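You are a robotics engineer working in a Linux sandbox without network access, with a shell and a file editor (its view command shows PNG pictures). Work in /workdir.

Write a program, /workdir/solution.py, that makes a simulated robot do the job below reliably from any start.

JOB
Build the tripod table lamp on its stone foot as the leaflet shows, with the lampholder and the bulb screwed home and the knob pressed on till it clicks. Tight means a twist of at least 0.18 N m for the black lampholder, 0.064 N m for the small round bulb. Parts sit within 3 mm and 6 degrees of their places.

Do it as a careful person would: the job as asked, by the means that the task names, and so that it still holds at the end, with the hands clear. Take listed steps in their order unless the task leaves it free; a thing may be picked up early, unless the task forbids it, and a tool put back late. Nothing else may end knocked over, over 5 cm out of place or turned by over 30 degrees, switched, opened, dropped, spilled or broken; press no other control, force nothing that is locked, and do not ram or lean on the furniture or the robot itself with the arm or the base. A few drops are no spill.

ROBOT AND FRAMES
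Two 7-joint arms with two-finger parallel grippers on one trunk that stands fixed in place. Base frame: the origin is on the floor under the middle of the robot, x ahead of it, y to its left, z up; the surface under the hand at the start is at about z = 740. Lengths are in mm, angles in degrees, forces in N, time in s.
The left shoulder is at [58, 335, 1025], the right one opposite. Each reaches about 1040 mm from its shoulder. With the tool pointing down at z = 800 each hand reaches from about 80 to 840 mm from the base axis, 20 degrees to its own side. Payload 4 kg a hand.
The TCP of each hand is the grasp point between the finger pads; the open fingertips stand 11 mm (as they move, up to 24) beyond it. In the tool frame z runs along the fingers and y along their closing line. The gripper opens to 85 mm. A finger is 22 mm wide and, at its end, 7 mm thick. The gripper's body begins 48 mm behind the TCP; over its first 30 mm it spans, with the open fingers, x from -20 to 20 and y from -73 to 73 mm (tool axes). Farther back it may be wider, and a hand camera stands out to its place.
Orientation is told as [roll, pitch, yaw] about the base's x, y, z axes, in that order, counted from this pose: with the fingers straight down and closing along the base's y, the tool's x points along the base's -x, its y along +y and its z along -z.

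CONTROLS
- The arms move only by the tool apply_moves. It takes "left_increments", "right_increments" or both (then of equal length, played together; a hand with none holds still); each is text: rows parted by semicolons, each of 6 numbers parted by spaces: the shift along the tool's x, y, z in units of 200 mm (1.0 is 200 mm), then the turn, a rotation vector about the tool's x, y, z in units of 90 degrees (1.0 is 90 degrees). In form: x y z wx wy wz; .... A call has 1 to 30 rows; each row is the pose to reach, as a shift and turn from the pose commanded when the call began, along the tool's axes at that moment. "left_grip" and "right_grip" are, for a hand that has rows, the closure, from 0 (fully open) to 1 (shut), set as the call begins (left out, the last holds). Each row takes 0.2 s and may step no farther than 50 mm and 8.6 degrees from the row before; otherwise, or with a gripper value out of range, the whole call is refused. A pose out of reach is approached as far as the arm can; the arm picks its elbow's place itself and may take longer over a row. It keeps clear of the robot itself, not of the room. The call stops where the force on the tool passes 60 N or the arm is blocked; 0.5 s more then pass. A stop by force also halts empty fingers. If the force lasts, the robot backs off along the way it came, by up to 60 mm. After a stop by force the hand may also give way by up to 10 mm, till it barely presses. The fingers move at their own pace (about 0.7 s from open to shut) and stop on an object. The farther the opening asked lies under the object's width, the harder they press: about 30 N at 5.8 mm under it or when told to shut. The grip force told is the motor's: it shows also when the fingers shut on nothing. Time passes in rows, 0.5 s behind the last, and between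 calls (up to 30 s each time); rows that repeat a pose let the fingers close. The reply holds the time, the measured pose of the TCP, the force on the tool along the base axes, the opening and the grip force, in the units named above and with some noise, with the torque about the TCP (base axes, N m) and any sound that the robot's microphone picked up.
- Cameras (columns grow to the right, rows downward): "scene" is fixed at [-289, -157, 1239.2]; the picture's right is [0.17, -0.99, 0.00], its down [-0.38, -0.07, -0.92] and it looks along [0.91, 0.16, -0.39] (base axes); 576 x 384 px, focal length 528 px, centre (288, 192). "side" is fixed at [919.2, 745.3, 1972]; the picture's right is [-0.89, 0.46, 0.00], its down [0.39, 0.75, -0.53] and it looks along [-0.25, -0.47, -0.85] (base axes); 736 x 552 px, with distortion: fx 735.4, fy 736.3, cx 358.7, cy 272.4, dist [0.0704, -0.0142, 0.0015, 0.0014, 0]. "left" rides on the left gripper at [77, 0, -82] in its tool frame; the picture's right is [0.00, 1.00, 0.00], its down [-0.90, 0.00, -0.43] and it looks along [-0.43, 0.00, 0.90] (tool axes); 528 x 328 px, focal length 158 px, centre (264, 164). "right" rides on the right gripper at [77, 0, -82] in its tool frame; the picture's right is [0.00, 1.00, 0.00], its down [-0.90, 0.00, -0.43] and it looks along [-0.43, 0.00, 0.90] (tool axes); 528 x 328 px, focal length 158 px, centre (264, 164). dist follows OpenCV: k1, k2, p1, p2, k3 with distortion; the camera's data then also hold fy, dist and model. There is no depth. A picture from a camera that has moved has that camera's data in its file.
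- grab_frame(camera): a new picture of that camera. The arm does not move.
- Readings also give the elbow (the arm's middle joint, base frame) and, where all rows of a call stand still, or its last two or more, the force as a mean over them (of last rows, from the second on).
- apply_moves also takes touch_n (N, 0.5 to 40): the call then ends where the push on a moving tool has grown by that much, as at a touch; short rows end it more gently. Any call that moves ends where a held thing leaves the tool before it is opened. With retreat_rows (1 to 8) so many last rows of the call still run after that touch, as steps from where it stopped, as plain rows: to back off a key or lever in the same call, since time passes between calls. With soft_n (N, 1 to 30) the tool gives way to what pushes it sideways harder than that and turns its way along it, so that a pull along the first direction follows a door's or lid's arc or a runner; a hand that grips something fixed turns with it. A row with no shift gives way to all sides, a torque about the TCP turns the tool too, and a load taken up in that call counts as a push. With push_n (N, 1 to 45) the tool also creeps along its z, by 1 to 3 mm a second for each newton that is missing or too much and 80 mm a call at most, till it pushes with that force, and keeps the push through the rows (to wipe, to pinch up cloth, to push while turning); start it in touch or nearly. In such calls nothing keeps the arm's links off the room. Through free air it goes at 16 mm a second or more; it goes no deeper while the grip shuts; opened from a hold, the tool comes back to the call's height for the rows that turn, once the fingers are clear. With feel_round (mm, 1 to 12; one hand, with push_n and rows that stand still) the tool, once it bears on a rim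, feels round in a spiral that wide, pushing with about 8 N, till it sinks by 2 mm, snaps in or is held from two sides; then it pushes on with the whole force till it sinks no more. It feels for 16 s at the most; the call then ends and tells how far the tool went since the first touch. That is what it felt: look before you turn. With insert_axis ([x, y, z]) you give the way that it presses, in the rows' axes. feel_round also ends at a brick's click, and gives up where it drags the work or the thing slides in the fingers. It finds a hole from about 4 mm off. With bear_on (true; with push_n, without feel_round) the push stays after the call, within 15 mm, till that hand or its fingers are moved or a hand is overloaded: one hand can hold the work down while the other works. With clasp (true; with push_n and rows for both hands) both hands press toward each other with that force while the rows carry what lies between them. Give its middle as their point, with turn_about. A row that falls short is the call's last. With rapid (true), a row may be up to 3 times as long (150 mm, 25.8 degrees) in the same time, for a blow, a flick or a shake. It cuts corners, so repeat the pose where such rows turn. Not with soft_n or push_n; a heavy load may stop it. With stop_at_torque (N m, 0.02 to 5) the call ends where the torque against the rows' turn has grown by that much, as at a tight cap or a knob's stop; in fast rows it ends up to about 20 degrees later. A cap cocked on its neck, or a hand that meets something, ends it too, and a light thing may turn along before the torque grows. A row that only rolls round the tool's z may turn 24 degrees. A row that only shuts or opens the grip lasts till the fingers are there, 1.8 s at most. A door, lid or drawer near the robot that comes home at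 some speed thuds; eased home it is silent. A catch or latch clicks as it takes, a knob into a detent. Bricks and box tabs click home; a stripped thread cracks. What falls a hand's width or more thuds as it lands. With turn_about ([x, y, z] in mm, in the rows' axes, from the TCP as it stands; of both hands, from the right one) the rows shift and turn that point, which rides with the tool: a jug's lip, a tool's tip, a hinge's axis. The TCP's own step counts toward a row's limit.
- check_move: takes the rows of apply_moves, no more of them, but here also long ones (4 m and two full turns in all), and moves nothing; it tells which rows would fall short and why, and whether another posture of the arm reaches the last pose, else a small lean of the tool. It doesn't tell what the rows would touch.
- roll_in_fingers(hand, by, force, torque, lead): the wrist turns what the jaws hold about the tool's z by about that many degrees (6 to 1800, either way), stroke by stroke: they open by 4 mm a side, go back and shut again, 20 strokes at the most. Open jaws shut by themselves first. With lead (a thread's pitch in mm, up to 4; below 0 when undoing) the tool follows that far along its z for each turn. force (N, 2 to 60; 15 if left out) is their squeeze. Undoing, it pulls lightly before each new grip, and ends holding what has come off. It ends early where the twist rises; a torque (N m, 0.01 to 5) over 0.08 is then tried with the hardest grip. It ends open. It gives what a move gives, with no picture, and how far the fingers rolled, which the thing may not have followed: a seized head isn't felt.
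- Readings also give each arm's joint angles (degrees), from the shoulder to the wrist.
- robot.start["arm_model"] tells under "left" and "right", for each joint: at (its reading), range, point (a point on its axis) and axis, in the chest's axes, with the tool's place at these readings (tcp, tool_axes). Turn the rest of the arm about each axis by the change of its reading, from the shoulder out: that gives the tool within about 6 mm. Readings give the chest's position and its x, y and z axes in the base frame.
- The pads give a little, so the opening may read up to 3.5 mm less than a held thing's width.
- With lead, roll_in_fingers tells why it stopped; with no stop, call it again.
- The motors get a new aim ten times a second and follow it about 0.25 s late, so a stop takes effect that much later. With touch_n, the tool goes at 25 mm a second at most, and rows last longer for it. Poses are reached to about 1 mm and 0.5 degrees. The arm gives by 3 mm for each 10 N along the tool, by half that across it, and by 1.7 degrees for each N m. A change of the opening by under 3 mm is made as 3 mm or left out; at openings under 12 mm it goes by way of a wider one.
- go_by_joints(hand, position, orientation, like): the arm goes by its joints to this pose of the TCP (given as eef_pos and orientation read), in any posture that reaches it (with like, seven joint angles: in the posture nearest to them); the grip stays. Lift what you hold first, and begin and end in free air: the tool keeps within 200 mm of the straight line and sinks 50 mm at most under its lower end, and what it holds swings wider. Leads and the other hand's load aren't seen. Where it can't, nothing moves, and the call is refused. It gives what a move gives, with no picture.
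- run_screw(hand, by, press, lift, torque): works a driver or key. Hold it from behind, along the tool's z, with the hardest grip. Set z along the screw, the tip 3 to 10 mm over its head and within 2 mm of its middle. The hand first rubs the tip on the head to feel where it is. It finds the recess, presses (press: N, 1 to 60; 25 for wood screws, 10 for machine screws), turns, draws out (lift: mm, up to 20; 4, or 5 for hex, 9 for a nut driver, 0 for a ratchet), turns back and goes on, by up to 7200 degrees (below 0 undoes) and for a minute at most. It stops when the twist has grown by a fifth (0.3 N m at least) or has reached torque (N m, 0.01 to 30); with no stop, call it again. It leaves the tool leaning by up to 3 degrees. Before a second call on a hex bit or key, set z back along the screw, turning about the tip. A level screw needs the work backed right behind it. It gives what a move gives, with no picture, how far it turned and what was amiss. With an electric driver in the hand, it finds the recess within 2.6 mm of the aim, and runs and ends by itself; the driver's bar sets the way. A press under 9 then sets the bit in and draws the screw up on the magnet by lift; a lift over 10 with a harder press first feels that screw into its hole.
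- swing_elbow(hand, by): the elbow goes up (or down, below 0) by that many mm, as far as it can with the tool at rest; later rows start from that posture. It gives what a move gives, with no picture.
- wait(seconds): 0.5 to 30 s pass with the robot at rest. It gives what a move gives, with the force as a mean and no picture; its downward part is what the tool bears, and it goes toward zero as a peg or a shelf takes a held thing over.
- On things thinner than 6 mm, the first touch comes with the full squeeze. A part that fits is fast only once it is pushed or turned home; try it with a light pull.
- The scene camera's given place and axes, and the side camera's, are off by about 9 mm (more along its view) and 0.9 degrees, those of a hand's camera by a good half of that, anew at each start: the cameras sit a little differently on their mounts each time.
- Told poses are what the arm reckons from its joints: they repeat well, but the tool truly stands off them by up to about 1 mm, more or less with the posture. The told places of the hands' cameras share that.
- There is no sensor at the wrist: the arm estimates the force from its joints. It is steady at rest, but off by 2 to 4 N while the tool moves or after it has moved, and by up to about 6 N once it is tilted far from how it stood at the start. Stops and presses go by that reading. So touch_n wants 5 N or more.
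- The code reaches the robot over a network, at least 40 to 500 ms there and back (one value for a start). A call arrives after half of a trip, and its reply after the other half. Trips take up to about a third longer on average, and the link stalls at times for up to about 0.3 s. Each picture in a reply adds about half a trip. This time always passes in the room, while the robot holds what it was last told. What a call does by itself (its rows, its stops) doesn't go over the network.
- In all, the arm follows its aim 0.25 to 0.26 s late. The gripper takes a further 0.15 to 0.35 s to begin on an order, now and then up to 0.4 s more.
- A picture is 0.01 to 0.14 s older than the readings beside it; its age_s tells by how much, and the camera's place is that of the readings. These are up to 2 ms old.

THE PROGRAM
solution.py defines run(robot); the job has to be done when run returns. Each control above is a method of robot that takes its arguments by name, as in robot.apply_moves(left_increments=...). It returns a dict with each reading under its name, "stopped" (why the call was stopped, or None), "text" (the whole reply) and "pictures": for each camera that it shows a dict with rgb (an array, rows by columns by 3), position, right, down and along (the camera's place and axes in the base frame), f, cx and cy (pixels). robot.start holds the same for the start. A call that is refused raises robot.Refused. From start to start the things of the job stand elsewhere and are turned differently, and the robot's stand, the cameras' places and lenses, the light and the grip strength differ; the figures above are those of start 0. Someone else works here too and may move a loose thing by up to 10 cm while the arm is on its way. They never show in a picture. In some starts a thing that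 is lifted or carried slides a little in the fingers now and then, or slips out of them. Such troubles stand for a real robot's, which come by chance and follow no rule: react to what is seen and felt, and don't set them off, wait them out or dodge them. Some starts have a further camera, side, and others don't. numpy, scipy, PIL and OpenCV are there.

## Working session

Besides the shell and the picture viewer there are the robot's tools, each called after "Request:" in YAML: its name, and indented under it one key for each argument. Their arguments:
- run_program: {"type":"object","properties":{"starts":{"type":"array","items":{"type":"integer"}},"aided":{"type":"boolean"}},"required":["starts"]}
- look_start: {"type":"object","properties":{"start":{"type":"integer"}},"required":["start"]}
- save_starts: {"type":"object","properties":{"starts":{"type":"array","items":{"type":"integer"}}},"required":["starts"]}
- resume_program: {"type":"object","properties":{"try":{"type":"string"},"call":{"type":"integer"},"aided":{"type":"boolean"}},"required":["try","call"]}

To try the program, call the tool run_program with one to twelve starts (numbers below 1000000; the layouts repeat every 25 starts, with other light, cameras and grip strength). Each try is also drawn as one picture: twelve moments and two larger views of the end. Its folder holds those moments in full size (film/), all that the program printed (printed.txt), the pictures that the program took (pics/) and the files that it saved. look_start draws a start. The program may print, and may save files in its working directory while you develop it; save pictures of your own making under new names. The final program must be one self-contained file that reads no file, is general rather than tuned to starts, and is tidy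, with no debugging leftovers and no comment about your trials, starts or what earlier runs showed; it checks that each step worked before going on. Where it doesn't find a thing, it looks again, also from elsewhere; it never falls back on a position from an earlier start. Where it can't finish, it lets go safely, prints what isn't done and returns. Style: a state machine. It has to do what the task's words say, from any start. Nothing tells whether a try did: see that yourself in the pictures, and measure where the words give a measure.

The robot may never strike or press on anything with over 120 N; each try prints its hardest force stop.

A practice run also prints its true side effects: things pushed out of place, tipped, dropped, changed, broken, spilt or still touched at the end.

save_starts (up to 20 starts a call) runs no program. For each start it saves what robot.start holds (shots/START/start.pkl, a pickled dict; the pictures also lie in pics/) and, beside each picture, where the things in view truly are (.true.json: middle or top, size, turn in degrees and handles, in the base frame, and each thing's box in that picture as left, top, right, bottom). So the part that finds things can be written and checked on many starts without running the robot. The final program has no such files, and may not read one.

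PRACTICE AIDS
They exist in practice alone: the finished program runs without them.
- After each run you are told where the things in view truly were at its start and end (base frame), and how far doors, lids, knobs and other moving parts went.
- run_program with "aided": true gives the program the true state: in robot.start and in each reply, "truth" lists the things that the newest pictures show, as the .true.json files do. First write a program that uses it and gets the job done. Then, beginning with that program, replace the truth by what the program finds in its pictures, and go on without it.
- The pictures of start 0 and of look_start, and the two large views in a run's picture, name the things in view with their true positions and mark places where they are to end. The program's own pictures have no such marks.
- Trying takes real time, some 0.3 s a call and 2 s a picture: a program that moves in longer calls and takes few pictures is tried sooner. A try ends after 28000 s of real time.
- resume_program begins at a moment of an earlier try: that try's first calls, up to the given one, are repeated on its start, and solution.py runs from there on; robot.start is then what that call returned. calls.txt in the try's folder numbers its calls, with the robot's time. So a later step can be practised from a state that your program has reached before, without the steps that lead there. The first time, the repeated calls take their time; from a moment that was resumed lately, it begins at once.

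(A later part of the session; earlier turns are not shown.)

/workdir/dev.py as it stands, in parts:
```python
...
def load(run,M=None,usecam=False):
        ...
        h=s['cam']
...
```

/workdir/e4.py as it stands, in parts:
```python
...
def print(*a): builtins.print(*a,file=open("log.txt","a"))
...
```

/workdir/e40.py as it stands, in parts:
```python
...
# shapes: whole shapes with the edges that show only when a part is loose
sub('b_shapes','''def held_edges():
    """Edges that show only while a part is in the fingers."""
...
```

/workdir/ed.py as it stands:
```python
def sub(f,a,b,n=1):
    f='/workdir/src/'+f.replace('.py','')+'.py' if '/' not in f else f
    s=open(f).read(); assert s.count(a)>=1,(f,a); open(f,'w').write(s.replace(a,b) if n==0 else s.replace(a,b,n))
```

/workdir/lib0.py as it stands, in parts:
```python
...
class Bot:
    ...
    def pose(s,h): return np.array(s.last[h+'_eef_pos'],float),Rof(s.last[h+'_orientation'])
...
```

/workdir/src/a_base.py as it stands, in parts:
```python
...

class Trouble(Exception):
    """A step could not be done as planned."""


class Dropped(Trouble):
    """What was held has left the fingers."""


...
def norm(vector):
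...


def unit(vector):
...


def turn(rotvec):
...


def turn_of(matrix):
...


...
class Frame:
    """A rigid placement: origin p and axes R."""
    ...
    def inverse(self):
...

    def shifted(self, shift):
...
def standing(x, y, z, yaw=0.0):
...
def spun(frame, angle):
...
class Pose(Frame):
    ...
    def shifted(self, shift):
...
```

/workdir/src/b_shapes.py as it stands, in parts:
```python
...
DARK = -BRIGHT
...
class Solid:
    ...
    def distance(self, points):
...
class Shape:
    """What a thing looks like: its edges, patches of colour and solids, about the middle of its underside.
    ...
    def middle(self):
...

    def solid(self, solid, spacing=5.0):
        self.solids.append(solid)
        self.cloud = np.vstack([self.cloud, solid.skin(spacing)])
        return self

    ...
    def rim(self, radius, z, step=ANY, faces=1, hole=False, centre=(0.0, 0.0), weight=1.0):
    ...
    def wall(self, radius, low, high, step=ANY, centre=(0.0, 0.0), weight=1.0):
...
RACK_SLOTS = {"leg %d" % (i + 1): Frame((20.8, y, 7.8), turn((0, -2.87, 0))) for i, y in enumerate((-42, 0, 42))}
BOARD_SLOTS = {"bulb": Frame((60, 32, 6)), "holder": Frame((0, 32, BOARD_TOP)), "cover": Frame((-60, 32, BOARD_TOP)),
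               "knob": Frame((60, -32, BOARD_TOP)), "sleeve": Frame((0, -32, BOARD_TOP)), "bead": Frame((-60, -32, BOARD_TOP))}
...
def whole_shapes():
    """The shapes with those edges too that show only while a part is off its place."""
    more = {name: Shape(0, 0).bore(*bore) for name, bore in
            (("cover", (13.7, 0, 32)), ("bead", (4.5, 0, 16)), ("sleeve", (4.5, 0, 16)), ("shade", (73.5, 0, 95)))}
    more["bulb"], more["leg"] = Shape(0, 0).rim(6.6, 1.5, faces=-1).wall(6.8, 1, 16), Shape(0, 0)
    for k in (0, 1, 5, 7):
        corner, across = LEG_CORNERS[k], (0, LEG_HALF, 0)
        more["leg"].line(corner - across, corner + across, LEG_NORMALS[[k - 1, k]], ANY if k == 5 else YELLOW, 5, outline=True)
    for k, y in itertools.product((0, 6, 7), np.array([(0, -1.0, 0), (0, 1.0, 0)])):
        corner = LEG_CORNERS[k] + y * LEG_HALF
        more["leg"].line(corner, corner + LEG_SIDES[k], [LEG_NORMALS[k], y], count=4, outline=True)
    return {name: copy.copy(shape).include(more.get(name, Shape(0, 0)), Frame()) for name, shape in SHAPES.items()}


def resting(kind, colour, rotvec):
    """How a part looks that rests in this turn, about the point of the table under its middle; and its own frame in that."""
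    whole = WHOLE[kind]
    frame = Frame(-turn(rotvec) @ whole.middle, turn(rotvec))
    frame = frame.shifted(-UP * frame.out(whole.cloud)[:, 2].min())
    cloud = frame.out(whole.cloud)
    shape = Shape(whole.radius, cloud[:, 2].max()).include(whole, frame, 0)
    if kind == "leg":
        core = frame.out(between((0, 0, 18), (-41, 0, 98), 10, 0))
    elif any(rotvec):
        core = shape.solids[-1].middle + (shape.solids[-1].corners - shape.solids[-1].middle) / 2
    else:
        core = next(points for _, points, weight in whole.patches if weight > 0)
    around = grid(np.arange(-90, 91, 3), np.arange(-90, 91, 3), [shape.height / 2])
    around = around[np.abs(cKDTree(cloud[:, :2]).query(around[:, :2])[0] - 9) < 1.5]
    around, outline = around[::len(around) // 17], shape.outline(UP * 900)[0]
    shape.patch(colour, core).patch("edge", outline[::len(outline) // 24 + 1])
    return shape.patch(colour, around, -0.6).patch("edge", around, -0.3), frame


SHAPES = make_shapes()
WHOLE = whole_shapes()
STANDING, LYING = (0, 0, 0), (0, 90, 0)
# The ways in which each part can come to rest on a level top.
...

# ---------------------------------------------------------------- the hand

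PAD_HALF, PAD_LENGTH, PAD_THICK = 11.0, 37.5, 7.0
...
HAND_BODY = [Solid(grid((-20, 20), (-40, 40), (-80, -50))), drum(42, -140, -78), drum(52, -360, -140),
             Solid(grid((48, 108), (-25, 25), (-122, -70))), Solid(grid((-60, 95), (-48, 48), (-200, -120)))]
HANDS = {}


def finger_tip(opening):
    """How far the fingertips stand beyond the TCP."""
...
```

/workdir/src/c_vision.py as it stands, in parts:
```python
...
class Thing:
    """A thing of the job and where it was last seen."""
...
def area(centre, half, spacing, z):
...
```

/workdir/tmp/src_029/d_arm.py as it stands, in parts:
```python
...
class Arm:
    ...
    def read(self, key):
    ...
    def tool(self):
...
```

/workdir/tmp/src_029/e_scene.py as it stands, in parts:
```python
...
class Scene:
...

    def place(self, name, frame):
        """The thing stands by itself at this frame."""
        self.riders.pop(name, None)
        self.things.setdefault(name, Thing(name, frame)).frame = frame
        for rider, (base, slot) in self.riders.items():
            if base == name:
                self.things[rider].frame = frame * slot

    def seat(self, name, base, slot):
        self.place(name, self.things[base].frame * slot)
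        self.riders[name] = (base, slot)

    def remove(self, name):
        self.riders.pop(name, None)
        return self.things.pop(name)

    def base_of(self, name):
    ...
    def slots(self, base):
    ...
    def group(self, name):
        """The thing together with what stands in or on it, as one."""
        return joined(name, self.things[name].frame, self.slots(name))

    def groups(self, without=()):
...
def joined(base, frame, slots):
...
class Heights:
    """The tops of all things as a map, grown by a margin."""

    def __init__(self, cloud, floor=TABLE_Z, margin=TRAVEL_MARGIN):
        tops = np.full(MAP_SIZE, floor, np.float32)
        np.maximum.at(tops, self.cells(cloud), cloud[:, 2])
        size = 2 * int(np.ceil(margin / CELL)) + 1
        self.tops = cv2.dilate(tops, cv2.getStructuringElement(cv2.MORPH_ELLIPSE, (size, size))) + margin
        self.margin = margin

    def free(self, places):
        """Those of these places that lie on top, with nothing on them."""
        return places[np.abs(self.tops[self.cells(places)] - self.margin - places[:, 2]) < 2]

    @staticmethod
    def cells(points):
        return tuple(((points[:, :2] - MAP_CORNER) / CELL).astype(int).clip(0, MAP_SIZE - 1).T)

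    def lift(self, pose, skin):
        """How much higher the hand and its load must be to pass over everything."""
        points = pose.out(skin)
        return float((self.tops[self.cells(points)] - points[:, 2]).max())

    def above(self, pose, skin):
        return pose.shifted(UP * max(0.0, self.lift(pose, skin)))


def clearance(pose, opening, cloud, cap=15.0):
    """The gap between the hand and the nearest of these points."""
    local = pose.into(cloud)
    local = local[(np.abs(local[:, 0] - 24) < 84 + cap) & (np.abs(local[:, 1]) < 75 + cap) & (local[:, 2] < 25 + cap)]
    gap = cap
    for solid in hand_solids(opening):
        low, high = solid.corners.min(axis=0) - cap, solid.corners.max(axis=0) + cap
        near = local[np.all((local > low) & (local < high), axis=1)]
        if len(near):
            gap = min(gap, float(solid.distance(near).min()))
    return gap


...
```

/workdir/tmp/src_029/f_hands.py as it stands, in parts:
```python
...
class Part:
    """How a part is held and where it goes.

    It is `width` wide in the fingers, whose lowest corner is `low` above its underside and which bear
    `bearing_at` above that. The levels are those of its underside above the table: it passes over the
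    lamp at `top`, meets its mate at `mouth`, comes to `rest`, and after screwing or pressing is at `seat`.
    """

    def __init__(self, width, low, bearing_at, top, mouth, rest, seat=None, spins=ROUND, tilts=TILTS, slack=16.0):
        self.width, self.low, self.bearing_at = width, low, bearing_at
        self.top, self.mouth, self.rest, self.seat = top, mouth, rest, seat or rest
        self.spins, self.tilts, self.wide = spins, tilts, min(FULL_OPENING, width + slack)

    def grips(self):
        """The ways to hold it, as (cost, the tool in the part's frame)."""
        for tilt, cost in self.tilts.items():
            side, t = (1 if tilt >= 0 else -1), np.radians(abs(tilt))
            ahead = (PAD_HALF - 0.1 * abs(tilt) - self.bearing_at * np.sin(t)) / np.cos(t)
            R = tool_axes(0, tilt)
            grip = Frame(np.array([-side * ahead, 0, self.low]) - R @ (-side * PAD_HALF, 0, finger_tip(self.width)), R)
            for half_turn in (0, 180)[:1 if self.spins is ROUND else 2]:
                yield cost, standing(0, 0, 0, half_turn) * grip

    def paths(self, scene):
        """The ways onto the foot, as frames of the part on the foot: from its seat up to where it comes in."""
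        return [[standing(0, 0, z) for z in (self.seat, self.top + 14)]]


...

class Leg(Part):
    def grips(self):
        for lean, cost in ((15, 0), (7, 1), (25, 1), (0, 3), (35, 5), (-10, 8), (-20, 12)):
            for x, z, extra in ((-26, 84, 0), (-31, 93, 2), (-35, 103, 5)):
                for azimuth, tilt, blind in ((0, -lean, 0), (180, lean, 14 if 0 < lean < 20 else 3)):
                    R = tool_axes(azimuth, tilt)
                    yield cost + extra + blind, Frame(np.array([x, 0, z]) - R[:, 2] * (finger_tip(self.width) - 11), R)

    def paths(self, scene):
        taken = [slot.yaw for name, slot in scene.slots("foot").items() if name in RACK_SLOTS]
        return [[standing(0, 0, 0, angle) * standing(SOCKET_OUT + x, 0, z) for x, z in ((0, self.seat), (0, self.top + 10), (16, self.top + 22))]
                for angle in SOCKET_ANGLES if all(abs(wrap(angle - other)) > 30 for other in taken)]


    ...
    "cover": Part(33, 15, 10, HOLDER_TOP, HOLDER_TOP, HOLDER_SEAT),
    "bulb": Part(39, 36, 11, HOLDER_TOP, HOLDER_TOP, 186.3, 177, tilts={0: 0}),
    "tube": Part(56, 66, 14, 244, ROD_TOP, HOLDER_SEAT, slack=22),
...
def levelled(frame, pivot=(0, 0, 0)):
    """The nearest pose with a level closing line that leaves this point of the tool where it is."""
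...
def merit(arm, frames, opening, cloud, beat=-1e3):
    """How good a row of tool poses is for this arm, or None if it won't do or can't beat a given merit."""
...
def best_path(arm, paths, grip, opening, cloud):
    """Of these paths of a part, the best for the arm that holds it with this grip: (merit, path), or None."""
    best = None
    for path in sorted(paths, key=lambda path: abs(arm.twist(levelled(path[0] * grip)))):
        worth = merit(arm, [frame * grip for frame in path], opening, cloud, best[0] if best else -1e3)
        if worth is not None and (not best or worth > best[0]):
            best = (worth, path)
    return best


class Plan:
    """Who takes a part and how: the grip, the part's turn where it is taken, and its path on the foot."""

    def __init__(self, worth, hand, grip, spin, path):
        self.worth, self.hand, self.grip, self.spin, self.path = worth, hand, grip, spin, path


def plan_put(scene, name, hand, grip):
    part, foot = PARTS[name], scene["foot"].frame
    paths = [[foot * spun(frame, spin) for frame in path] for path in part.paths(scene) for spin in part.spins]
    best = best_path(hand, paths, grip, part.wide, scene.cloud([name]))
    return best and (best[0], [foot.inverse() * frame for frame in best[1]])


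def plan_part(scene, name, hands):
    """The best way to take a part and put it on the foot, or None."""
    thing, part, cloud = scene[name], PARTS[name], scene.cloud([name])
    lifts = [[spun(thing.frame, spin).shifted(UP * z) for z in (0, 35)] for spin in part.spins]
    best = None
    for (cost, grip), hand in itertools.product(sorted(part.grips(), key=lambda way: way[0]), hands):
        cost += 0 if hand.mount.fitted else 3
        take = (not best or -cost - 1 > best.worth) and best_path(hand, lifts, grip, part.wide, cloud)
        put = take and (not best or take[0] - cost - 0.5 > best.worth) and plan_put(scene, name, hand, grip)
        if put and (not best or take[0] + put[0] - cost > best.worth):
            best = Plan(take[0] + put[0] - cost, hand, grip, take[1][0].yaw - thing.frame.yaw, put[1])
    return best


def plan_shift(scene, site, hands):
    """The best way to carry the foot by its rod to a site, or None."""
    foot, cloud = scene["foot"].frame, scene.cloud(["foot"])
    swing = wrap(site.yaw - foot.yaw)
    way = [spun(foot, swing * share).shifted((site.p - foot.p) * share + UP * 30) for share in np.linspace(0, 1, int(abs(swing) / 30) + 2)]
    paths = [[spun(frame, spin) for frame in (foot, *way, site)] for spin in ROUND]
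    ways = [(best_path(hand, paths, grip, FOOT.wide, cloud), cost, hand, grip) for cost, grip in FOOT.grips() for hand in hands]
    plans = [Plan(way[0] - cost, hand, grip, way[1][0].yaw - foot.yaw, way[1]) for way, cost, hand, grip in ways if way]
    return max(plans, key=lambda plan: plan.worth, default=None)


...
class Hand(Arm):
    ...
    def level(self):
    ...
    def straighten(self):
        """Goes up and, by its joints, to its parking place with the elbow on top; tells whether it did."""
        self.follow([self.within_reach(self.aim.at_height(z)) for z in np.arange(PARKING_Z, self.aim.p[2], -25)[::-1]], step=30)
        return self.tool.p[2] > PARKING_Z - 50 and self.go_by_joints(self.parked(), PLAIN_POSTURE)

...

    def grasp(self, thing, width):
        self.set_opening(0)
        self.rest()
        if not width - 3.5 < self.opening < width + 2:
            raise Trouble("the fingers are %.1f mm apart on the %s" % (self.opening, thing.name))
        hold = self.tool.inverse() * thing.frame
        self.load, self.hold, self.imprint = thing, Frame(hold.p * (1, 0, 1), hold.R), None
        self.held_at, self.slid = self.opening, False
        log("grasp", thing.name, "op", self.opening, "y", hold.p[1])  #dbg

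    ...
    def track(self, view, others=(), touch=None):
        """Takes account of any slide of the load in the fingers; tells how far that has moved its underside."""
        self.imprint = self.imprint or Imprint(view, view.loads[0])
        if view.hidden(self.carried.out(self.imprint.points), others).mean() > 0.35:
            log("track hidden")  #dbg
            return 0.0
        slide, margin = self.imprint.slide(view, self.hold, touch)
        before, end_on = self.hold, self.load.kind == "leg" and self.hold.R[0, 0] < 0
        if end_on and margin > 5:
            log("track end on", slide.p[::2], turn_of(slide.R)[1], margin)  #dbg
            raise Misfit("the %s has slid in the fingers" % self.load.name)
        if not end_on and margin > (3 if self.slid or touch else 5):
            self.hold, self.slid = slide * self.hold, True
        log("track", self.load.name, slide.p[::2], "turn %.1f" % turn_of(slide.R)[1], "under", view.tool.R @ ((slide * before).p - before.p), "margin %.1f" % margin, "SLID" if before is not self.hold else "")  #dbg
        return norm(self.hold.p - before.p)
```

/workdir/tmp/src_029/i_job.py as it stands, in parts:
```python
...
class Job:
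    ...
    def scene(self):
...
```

```bash
cd /workdir; grep -ho "J\[[^]]*\]" runs/026_*/trace.txt | python3 -c "
import sys,numpy as np
J=np.array([[float(x) for x in l.strip()[2:-1].split()] for l in sys.stdin]); print(len(J),(abs(J[:,0])>100).mean(),(abs(J[:,2])>90).mean(),(abs(J[:,2])>80).mean())"
python3 - <<'E'
from ed import sub
# ---- base
sub('a_base','''class Trouble(Exception):
    """A step could not be done as planned."""
''','''class Trouble(Exception):
    """A step could not be done as planned."""


class Hopeless(Trouble):
    """A step could not be done, and trying it often will not help."""
''')
# ---- shapes
sub('b_shapes','''    def solid(self, solid, spacing=5.0):''','''    def laid(self, axes):
        """Its frame, so turned, about the point of the table under its middle."""
        frame = Frame(-axes @ self.middle, axes)
        return frame.shifted(-UP * frame.out(self.cloud)[:, 2].min())

    def solid(self, solid, spacing=5.0):''')
sub('b_shapes','''    frame = Frame(-turn(rotvec) @ whole.middle, turn(rotvec))
    frame = frame.shifted(-UP * frame.out(whole.cloud)[:, 2].min())
''','''    frame = whole.laid(turn(rotvec))
''')
sub('b_shapes','''    elif any(rotvec):''','''    elif any(rotvec) or kind == "bulb":''')
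s=open('src/b_shapes.py').read()
a=s.index('STANDING, LYING = '); b=s.index('# ---------------------------------------------------------------- the hand')
s=s[:a]+'''LYING = (0, 90, 0)
# Each part upright, and then in the ways that it can lie on a level top.
RESTS = {kind: [resting(kind, colour, rotvec) for rotvec in ((0, 0, 0), *turns)] for kind, colour, *turns in (
    ("knob", "black", LYING), ("collar", "brass", LYING), ("bead", "walnut", LYING), ("sleeve", "brass", LYING),
    ("cup", "brass", LYING), ("holder", "black", LYING), ("cover", "cream", LYING), ("tube", "opal", LYING),
    ("shade", "white"), ("bulb", "opal", (0, 74, 0)), ("leg", "tan", (90, 0, 0), (-90, 0, 0), (0, -67, 0)))}
EITHER_WAY_UP = ("bead", "sleeve", "cover", "tube")


'''+s[b:]
open('src/b_shapes.py','w').write(s)
sub('b_shapes','''    more["bulb"], more["leg"] = Shape(0, 0).rim(6.6, 1.5, faces=-1).wall(6.8, 1, 16), Shape(0, 0)
''','''    more["bulb"], more["leg"] = Shape(0, 0).rim(6.6, 1.5, faces=-1).wall(6.8, 1, 16), Shape(0, 0)
    for name, radius in (("bead", 4.5), ("sleeve", 4.5), ("cover", 13.7), ("tube", 25)):
        more.setdefault(name, Shape(0, 0)).rim(radius, 0, DARK, faces=-1, hole=True)
''')
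sub('b_shapes','''HANDS = {}
''','''BODY_CORNERS = np.vstack([solid.corners for solid in HAND_BODY])
HANDS = {}
''')
# ---- scene
sub('e_scene','''    def place(self, name, frame):
        """The thing stands by itself at this frame."""
        self.riders.pop(name, None)
        self.things.setdefault(name, Thing(name, frame)).frame = frame
''','''    def place(self, name, frame, shape=None):
        """The thing stands by itself at this frame."""
        self.riders.pop(name, None)
        if shape or name not in self.things:
            self.things[name] = Thing(name, frame, shape)
        self.things[name].frame = frame
''')
sub('e_scene','''        self.place(name, self.things[base].frame * slot)
''','''        self.place(name, self.things[base].frame * slot, SHAPES[name.split()[0]])
''')
sub('e_scene','''        return self.things.pop(name)
''','''        self.things.pop(name, None)
''')
sub('e_scene','''        return joined(name, self.things[name].frame, self.slots(name))
''','''        thing = self.things[name]
        return joined(name, thing.frame, self.slots(name)) if self.slots(name) else thing.at(thing.frame)
''')
sub('e_scene','''    @staticmethod
    def cells''','''    def surfaces(self, places):
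        """These places, and those above them on top of whatever stands there."""
        tops = np.column_stack([places[:, :2], self.tops[self.cells(places)] - self.margin])
        return np.vstack([places, tops[tops[:, 2] > places[:, 2] + 2]])

    @staticmethod
    def cells''')
sub('e_scene','''    """The gap between the hand and the nearest of these points."""''','''    """The gap between the hand and the nearest of these points, or between its body and the table."""''')
sub('e_scene','''    gap = cap
''','''    gap = min(cap, pose.out(BODY_CORNERS)[:, 2].min() - TABLE_Z)
''')
# ---- parts and plans
sub('f_hands','''    def paths(self, scene):
        """The ways onto the foot, as frames of the part on the foot: from its seat up to where it comes in."""
        return [[standing(0, 0, z) for z in (self.seat, self.top + 14)]]
''','''    def pinches(self, shape):
        """The lines on which the fingers can close however it lies, as (cost, width, a frame with y along the line)."""
        yield 0, self.width, Frame((0, 0, self.low + self.bearing_at))
        if shape.height < 40:
            yield 4, shape.height, Frame(shape.middle, turn((90, 0, 0)))

    def paths(self, scene):
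        """The ways onto the foot, as frames of the part on the foot: from its seat up to where it comes in."""
        return [[standing(0, 0, z) for z in (self.seat, self.top + 14)]]

    def homes(self, scene):
        """The free slots, as (tray, frame), for a part that can't stand on the table."""
        return []
''')
sub('f_hands','''    `bearing_at` above that. The levels are those of its underside above the table: it passes over the
    lamp at `top`, meets its mate at `mouth`, comes to `rest`, and after screwing or pressing is at `seat`.
    """
''','''    `bearing_at` above that. The levels are those of its underside above the table: it passes over the
    lamp at `top`, meets its mate at `mouth`, comes to `rest`, and after screwing or pressing is at `seat`.
    """

    stands = True
''')
sub('f_hands','''class Leg(Part):
    def grips(self):''','''class Bulb(Part):
    stands = False

    def homes(self, scene):
        return [("board", BOARD_SLOTS["bulb"])]


class Leg(Part):
    stands = False

    def pinches(self, shape):
        yield 0, 12, Frame((-41, 0, 109), turn((0, 0, 90)))
        for cost, x, z in ((0, -26, 84), (2, -31, 93), (4, -20.5, 58), (8, -10, 37)):
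            yield cost, self.width, Frame((x, 0, z))
            yield cost, 11, Frame((x, 0, z), turn((0, -27, 0)) @ turn((0, 0, 90)))

    def homes(self, scene):
        taken = [slot.p for slot in scene.slots("rack").values()]
        return [("rack", slot) for slot in RACK_SLOTS.values() if all(norm(slot.p - other) > 10 for other in taken)]

    def grips(self):''')
sub('f_hands','''    "bulb": Part(39''','''    "bulb": Bulb(39''')
sub('f_hands','''class Plan:
    """Who takes a part and how: the grip, the part's turn where it is taken, and its path on the foot."""

    def __init__(self, worth, hand, grip, spin, path):
        self.worth, self.hand, self.grip, self.spin, self.path = worth, hand, grip, spin, path


def plan_put(scene, name, hand, grip):
    part, foot = PARTS[name], scene["foot"].frame
    paths = [[foot * spun(frame, spin) for frame in path] for path in part.paths(scene) for spin in part.spins]
    best = best_path(hand, paths, grip, part.wide, scene.cloud([name]))
    return best and (best[0], [foot.inverse() * frame for frame in best[1]])
''','''# Who takes a part: with which grip, bearing `width` apart and opening to `wide`, and the part spun by how much.
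# Its path is told in the frame of a base (the foot or a tray), or with no base ends on the table.
Plan = collections.namedtuple("Plan", "worth hand grip width wide spin base path")


def plan_put(scene, name, hand, grip):
    """The best way onto the foot for a part held with this grip, or None."""
    part, foot = PARTS[name], scene["foot"].frame
    paths = [[foot * spun(frame, spin) for frame in path] for path in part.paths(scene) for spin in part.spins]
    best = best_path(hand, paths, grip, part.wide, scene.cloud([name]))
    return best and Plan(best[0], hand, grip, part.width, part.wide, 0, "foot", [foot.inverse() * frame for frame in best[1]])


def stands_ready(scene, name):
    return name in scene.riders or PARTS[name].stands and scene[name].frame.lean < 5
''')
sub('f_hands','''    best = None
    for (cost, grip), hand in itertools.product(sorted(part.grips(), key=lambda way: way[0]), hands):''','''    best = None
    for (cost, grip), hand in itertools.product(sorted(part.grips(), key=lambda way: way[0]), hands * stands_ready(scene, name)):''')
sub('f_hands','''        if put and (not best or take[0] + put[0] - cost > best.worth):
            best = Plan(take[0] + put[0] - cost, hand, grip, take[1][0].yaw - thing.frame.yaw, put[1])
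    return best
''','''        if put and (not best or take[0] + put.worth - cost > best.worth):
            best = put._replace(worth=take[0] + put.worth - cost, spin=take[1][0].yaw - thing.frame.yaw)
    return best


STEEPEST = (-42, 67)
OFF_LEVEL = 22.0


def slope(frame):
    """How far a tool's closing line is off level."""
    return float(np.degrees(np.arcsin(min(1.0, abs(frame.R[2, 1])))))


def workable(frame, off_level):
    return slope(frame) < off_level and STEEPEST[0] < levelled(frame).tilt < STEEPEST[1]


def drawn_up(grip, width, shape, frame, margin):
    """The grip drawn up till the fingertips are this much above the lowest point of the part, which lies at this frame."""
    tips = (frame * grip).out([(x, 0, finger_tip(width)) for x in (-PAD_HALF, PAD_HALF)])
    lift = max(0.0, frame.out(shape.cloud)[:, 2].min() + margin - tips[:, 2].min())
    return grip * Frame((frame * grip).R[2] * (lift, 0, lift))


def free_spots(scene, name, hand):
    """A few places on the table, clear of the other things and of where the part is now, and handy for this arm."""
    places = area(scene["foot"].frame.p, 450, 15, TABLE_Z)
    gaps, inside = cKDTree(scene.cloud()[:, :2]).query(places[:, :2])[0], -scene.ground.distance(places + UP * 200)
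    awkward = np.abs(np.linalg.norm(places - hand.shoulder, axis=1) - 600) + np.maximum(0, -places[:, 1] * hand.outward)
    size = np.linalg.norm(WHOLE[name.split()[0]].cloud - WHOLE[name.split()[0]].middle, axis=1).max()
    worths, spots = np.minimum(gaps, 100) + np.minimum(inside, 60) - awkward / 4, []
    for k in np.argsort(-worths):
        if gaps[k] > min(size, 76) + 8 and inside[k] > 0 and len(spots) < 4 and all(norm(places[k] - spot) > 70 for spot in spots):
            spots.append(places[k])
    return spots


def berths(scene, name, hand, axes):
    """Where a part can be put down, as (cost, base, paths): upright, or lying across the arm's way, or else turned as it is."""
    kind, part, spots = name.split()[0], PARTS[name], free_spots(scene, name, hand)
    for tray, slot in part.homes(scene):
        mouth = slot.out(UP * 7)
        yield 0, tray, [[scene[tray].frame * standing(*mouth[:2], z) for z in (slot.p[2], 36, 50)]]
    rests = [(40 * bool(frame.lean), frame) for _, frame in RESTS[kind][not part.stands:]]
    rests += [(0, WHOLE[kind].flip)] * (kind in EITHER_WAY_UP) + [(70, WHOLE[kind].laid(axes))]
    for cost, rest in rests:
        frames = [standing(*spot, yaw) * rest for spot in spots for yaw in ROUND]
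        frames = [frame for frame in frames if cost != 40 or abs(frame.R[:, 2] @ unit(frame.p - hand.shoulder)) < 0.5]
        yield cost, None, [[frame, frame.shifted(UP * 40)] for frame in frames]


def plan_down(scene, name, hand, grip, width, ways, beat=-1e3, adjust=False):
    """The best of these berths for a part held with this grip, or None. With adjust, the grip is drawn up to suit."""
    shape, cloud, best = WHOLE[name.split()[0]], scene.cloud([name]), None
    for cost, base, paths in ways:
        if paths and -cost > beat and workable(paths[0][0] * grip, 3 if base else 9):
            suited = drawn_up(grip, width, shape, paths[0][0], -3) if adjust else grip
            way = best_path(hand, paths, suited, width + 10, cloud)
            if way and way[0] - cost - norm(suited.p - grip.p) / 2 > beat:
                beat, origin = way[0] - cost - norm(suited.p - grip.p) / 2, scene[base].frame if base else Frame()
                best = Plan(beat, hand, suited, width, width + 10, 0, base, [origin.inverse() * frame for frame in way[1]])
    return best


def plan_rest(scene, name, hands):
    """The best way to take a part as it lies and put it down better, or None."""
    thing, part, cloud = scene[name], PARTS[name], scene.cloud([name])
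    grips = []
    for spin, (cost, width, line), angle, side in itertools.product(part.spins, part.pinches(thing.shape), range(5, 360, 10), (0, 180)):
        frame, deep = spun(thing.frame, spin), line * Frame(R=turn((0, angle, 0))) * standing(0, 0, 9 - finger_tip(width), side)
        if workable(frame * deep, OFF_LEVEL):
            grip = drawn_up(deep, width, thing.shape, frame, 2)
            grips.append((cost + norm(grip.p - deep.p) / 2 + slope(frame * grip) / 2 + abs(levelled(frame * grip).tilt - 10) / 15, spin, width, grip))
    best = None
    for hand in hands:
        ways = {spin: list(berths(scene, name, hand, spun(thing.frame, spin).R)) for spin in {way[1] for way in grips}}
        for cost, spin, width, grip in sorted(grips, key=lambda way: way[0]):
            frame, cost = spun(thing.frame, spin), cost + (0 if hand.mount.fitted else 3)
            beat = best.worth + cost + 0.5 if best else -1e3
            if not any(paths and -price > beat and workable(paths[0][0] * grip, 9) for price, _, paths in ways[spin]):
                continue
            take = merit(hand, [frame.shifted(UP * z) * grip for z in (0, 35)], width + 10, cloud, beat)
            if take is not None and clearance(Frame(grip.p + UP * 2000, grip.R), width + 4, thing.shape.cloud + UP * 2000) > 0:
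                put = plan_down(scene, name, hand, grip, width, ways[spin], beat - take, adjust=True)
                best = put._replace(worth=put.worth + take - cost, spin=spin) if put else best
    return best
''')
sub('f_hands','''Plan(way[0] - cost, hand, grip, way[1][0].yaw - foot.yaw, way[1]) for way, cost, hand, grip in ways if way]''',
 '''Plan(way[0] - cost, hand, grip, FOOT.width, FOOT.wide, way[1][0].yaw - foot.yaw, None, way[1])
             for way, cost, hand, grip in ways if way]''')
sub('f_hands','''        return self.tool.p[2] > PARKING_Z - 50 and self.go_by_joints''','''        return self.tool.p[2] > PARKING_Z - 135 and self.go_by_joints''')
sub('f_hands','''    def grasp(self, thing, width):''','''    def grasp(self, thing, grip, width):''')
sub('f_hands','''        hold = self.tool.inverse() * thing.frame
        self.load, self.hold, self.imprint = thing, Frame(hold.p * (1, 0, 1), hold.R), None
''','''        off = self.tool.inverse() * thing.frame * grip
        self.load, self.hold, self.imprint = thing, Frame(off.p * (1, 0, 1), turn(turn_of(off.R) * (0, 1, 0))) * grip.inverse(), None
''')
sub('f_hands','''"y", hold.p[1])  #dbg''','''"off", off.p, turn_of(off.R))  #dbg''')
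sub('f_hands','''self.load.kind == "leg" and self.hold.R[0, 0] < 0''','''self.load.kind == "leg" and self.hold.p[0] < 10''')
E
```

```text
4607 0.03386151508573909 0.035380942044714564 0.045799869763403514
```

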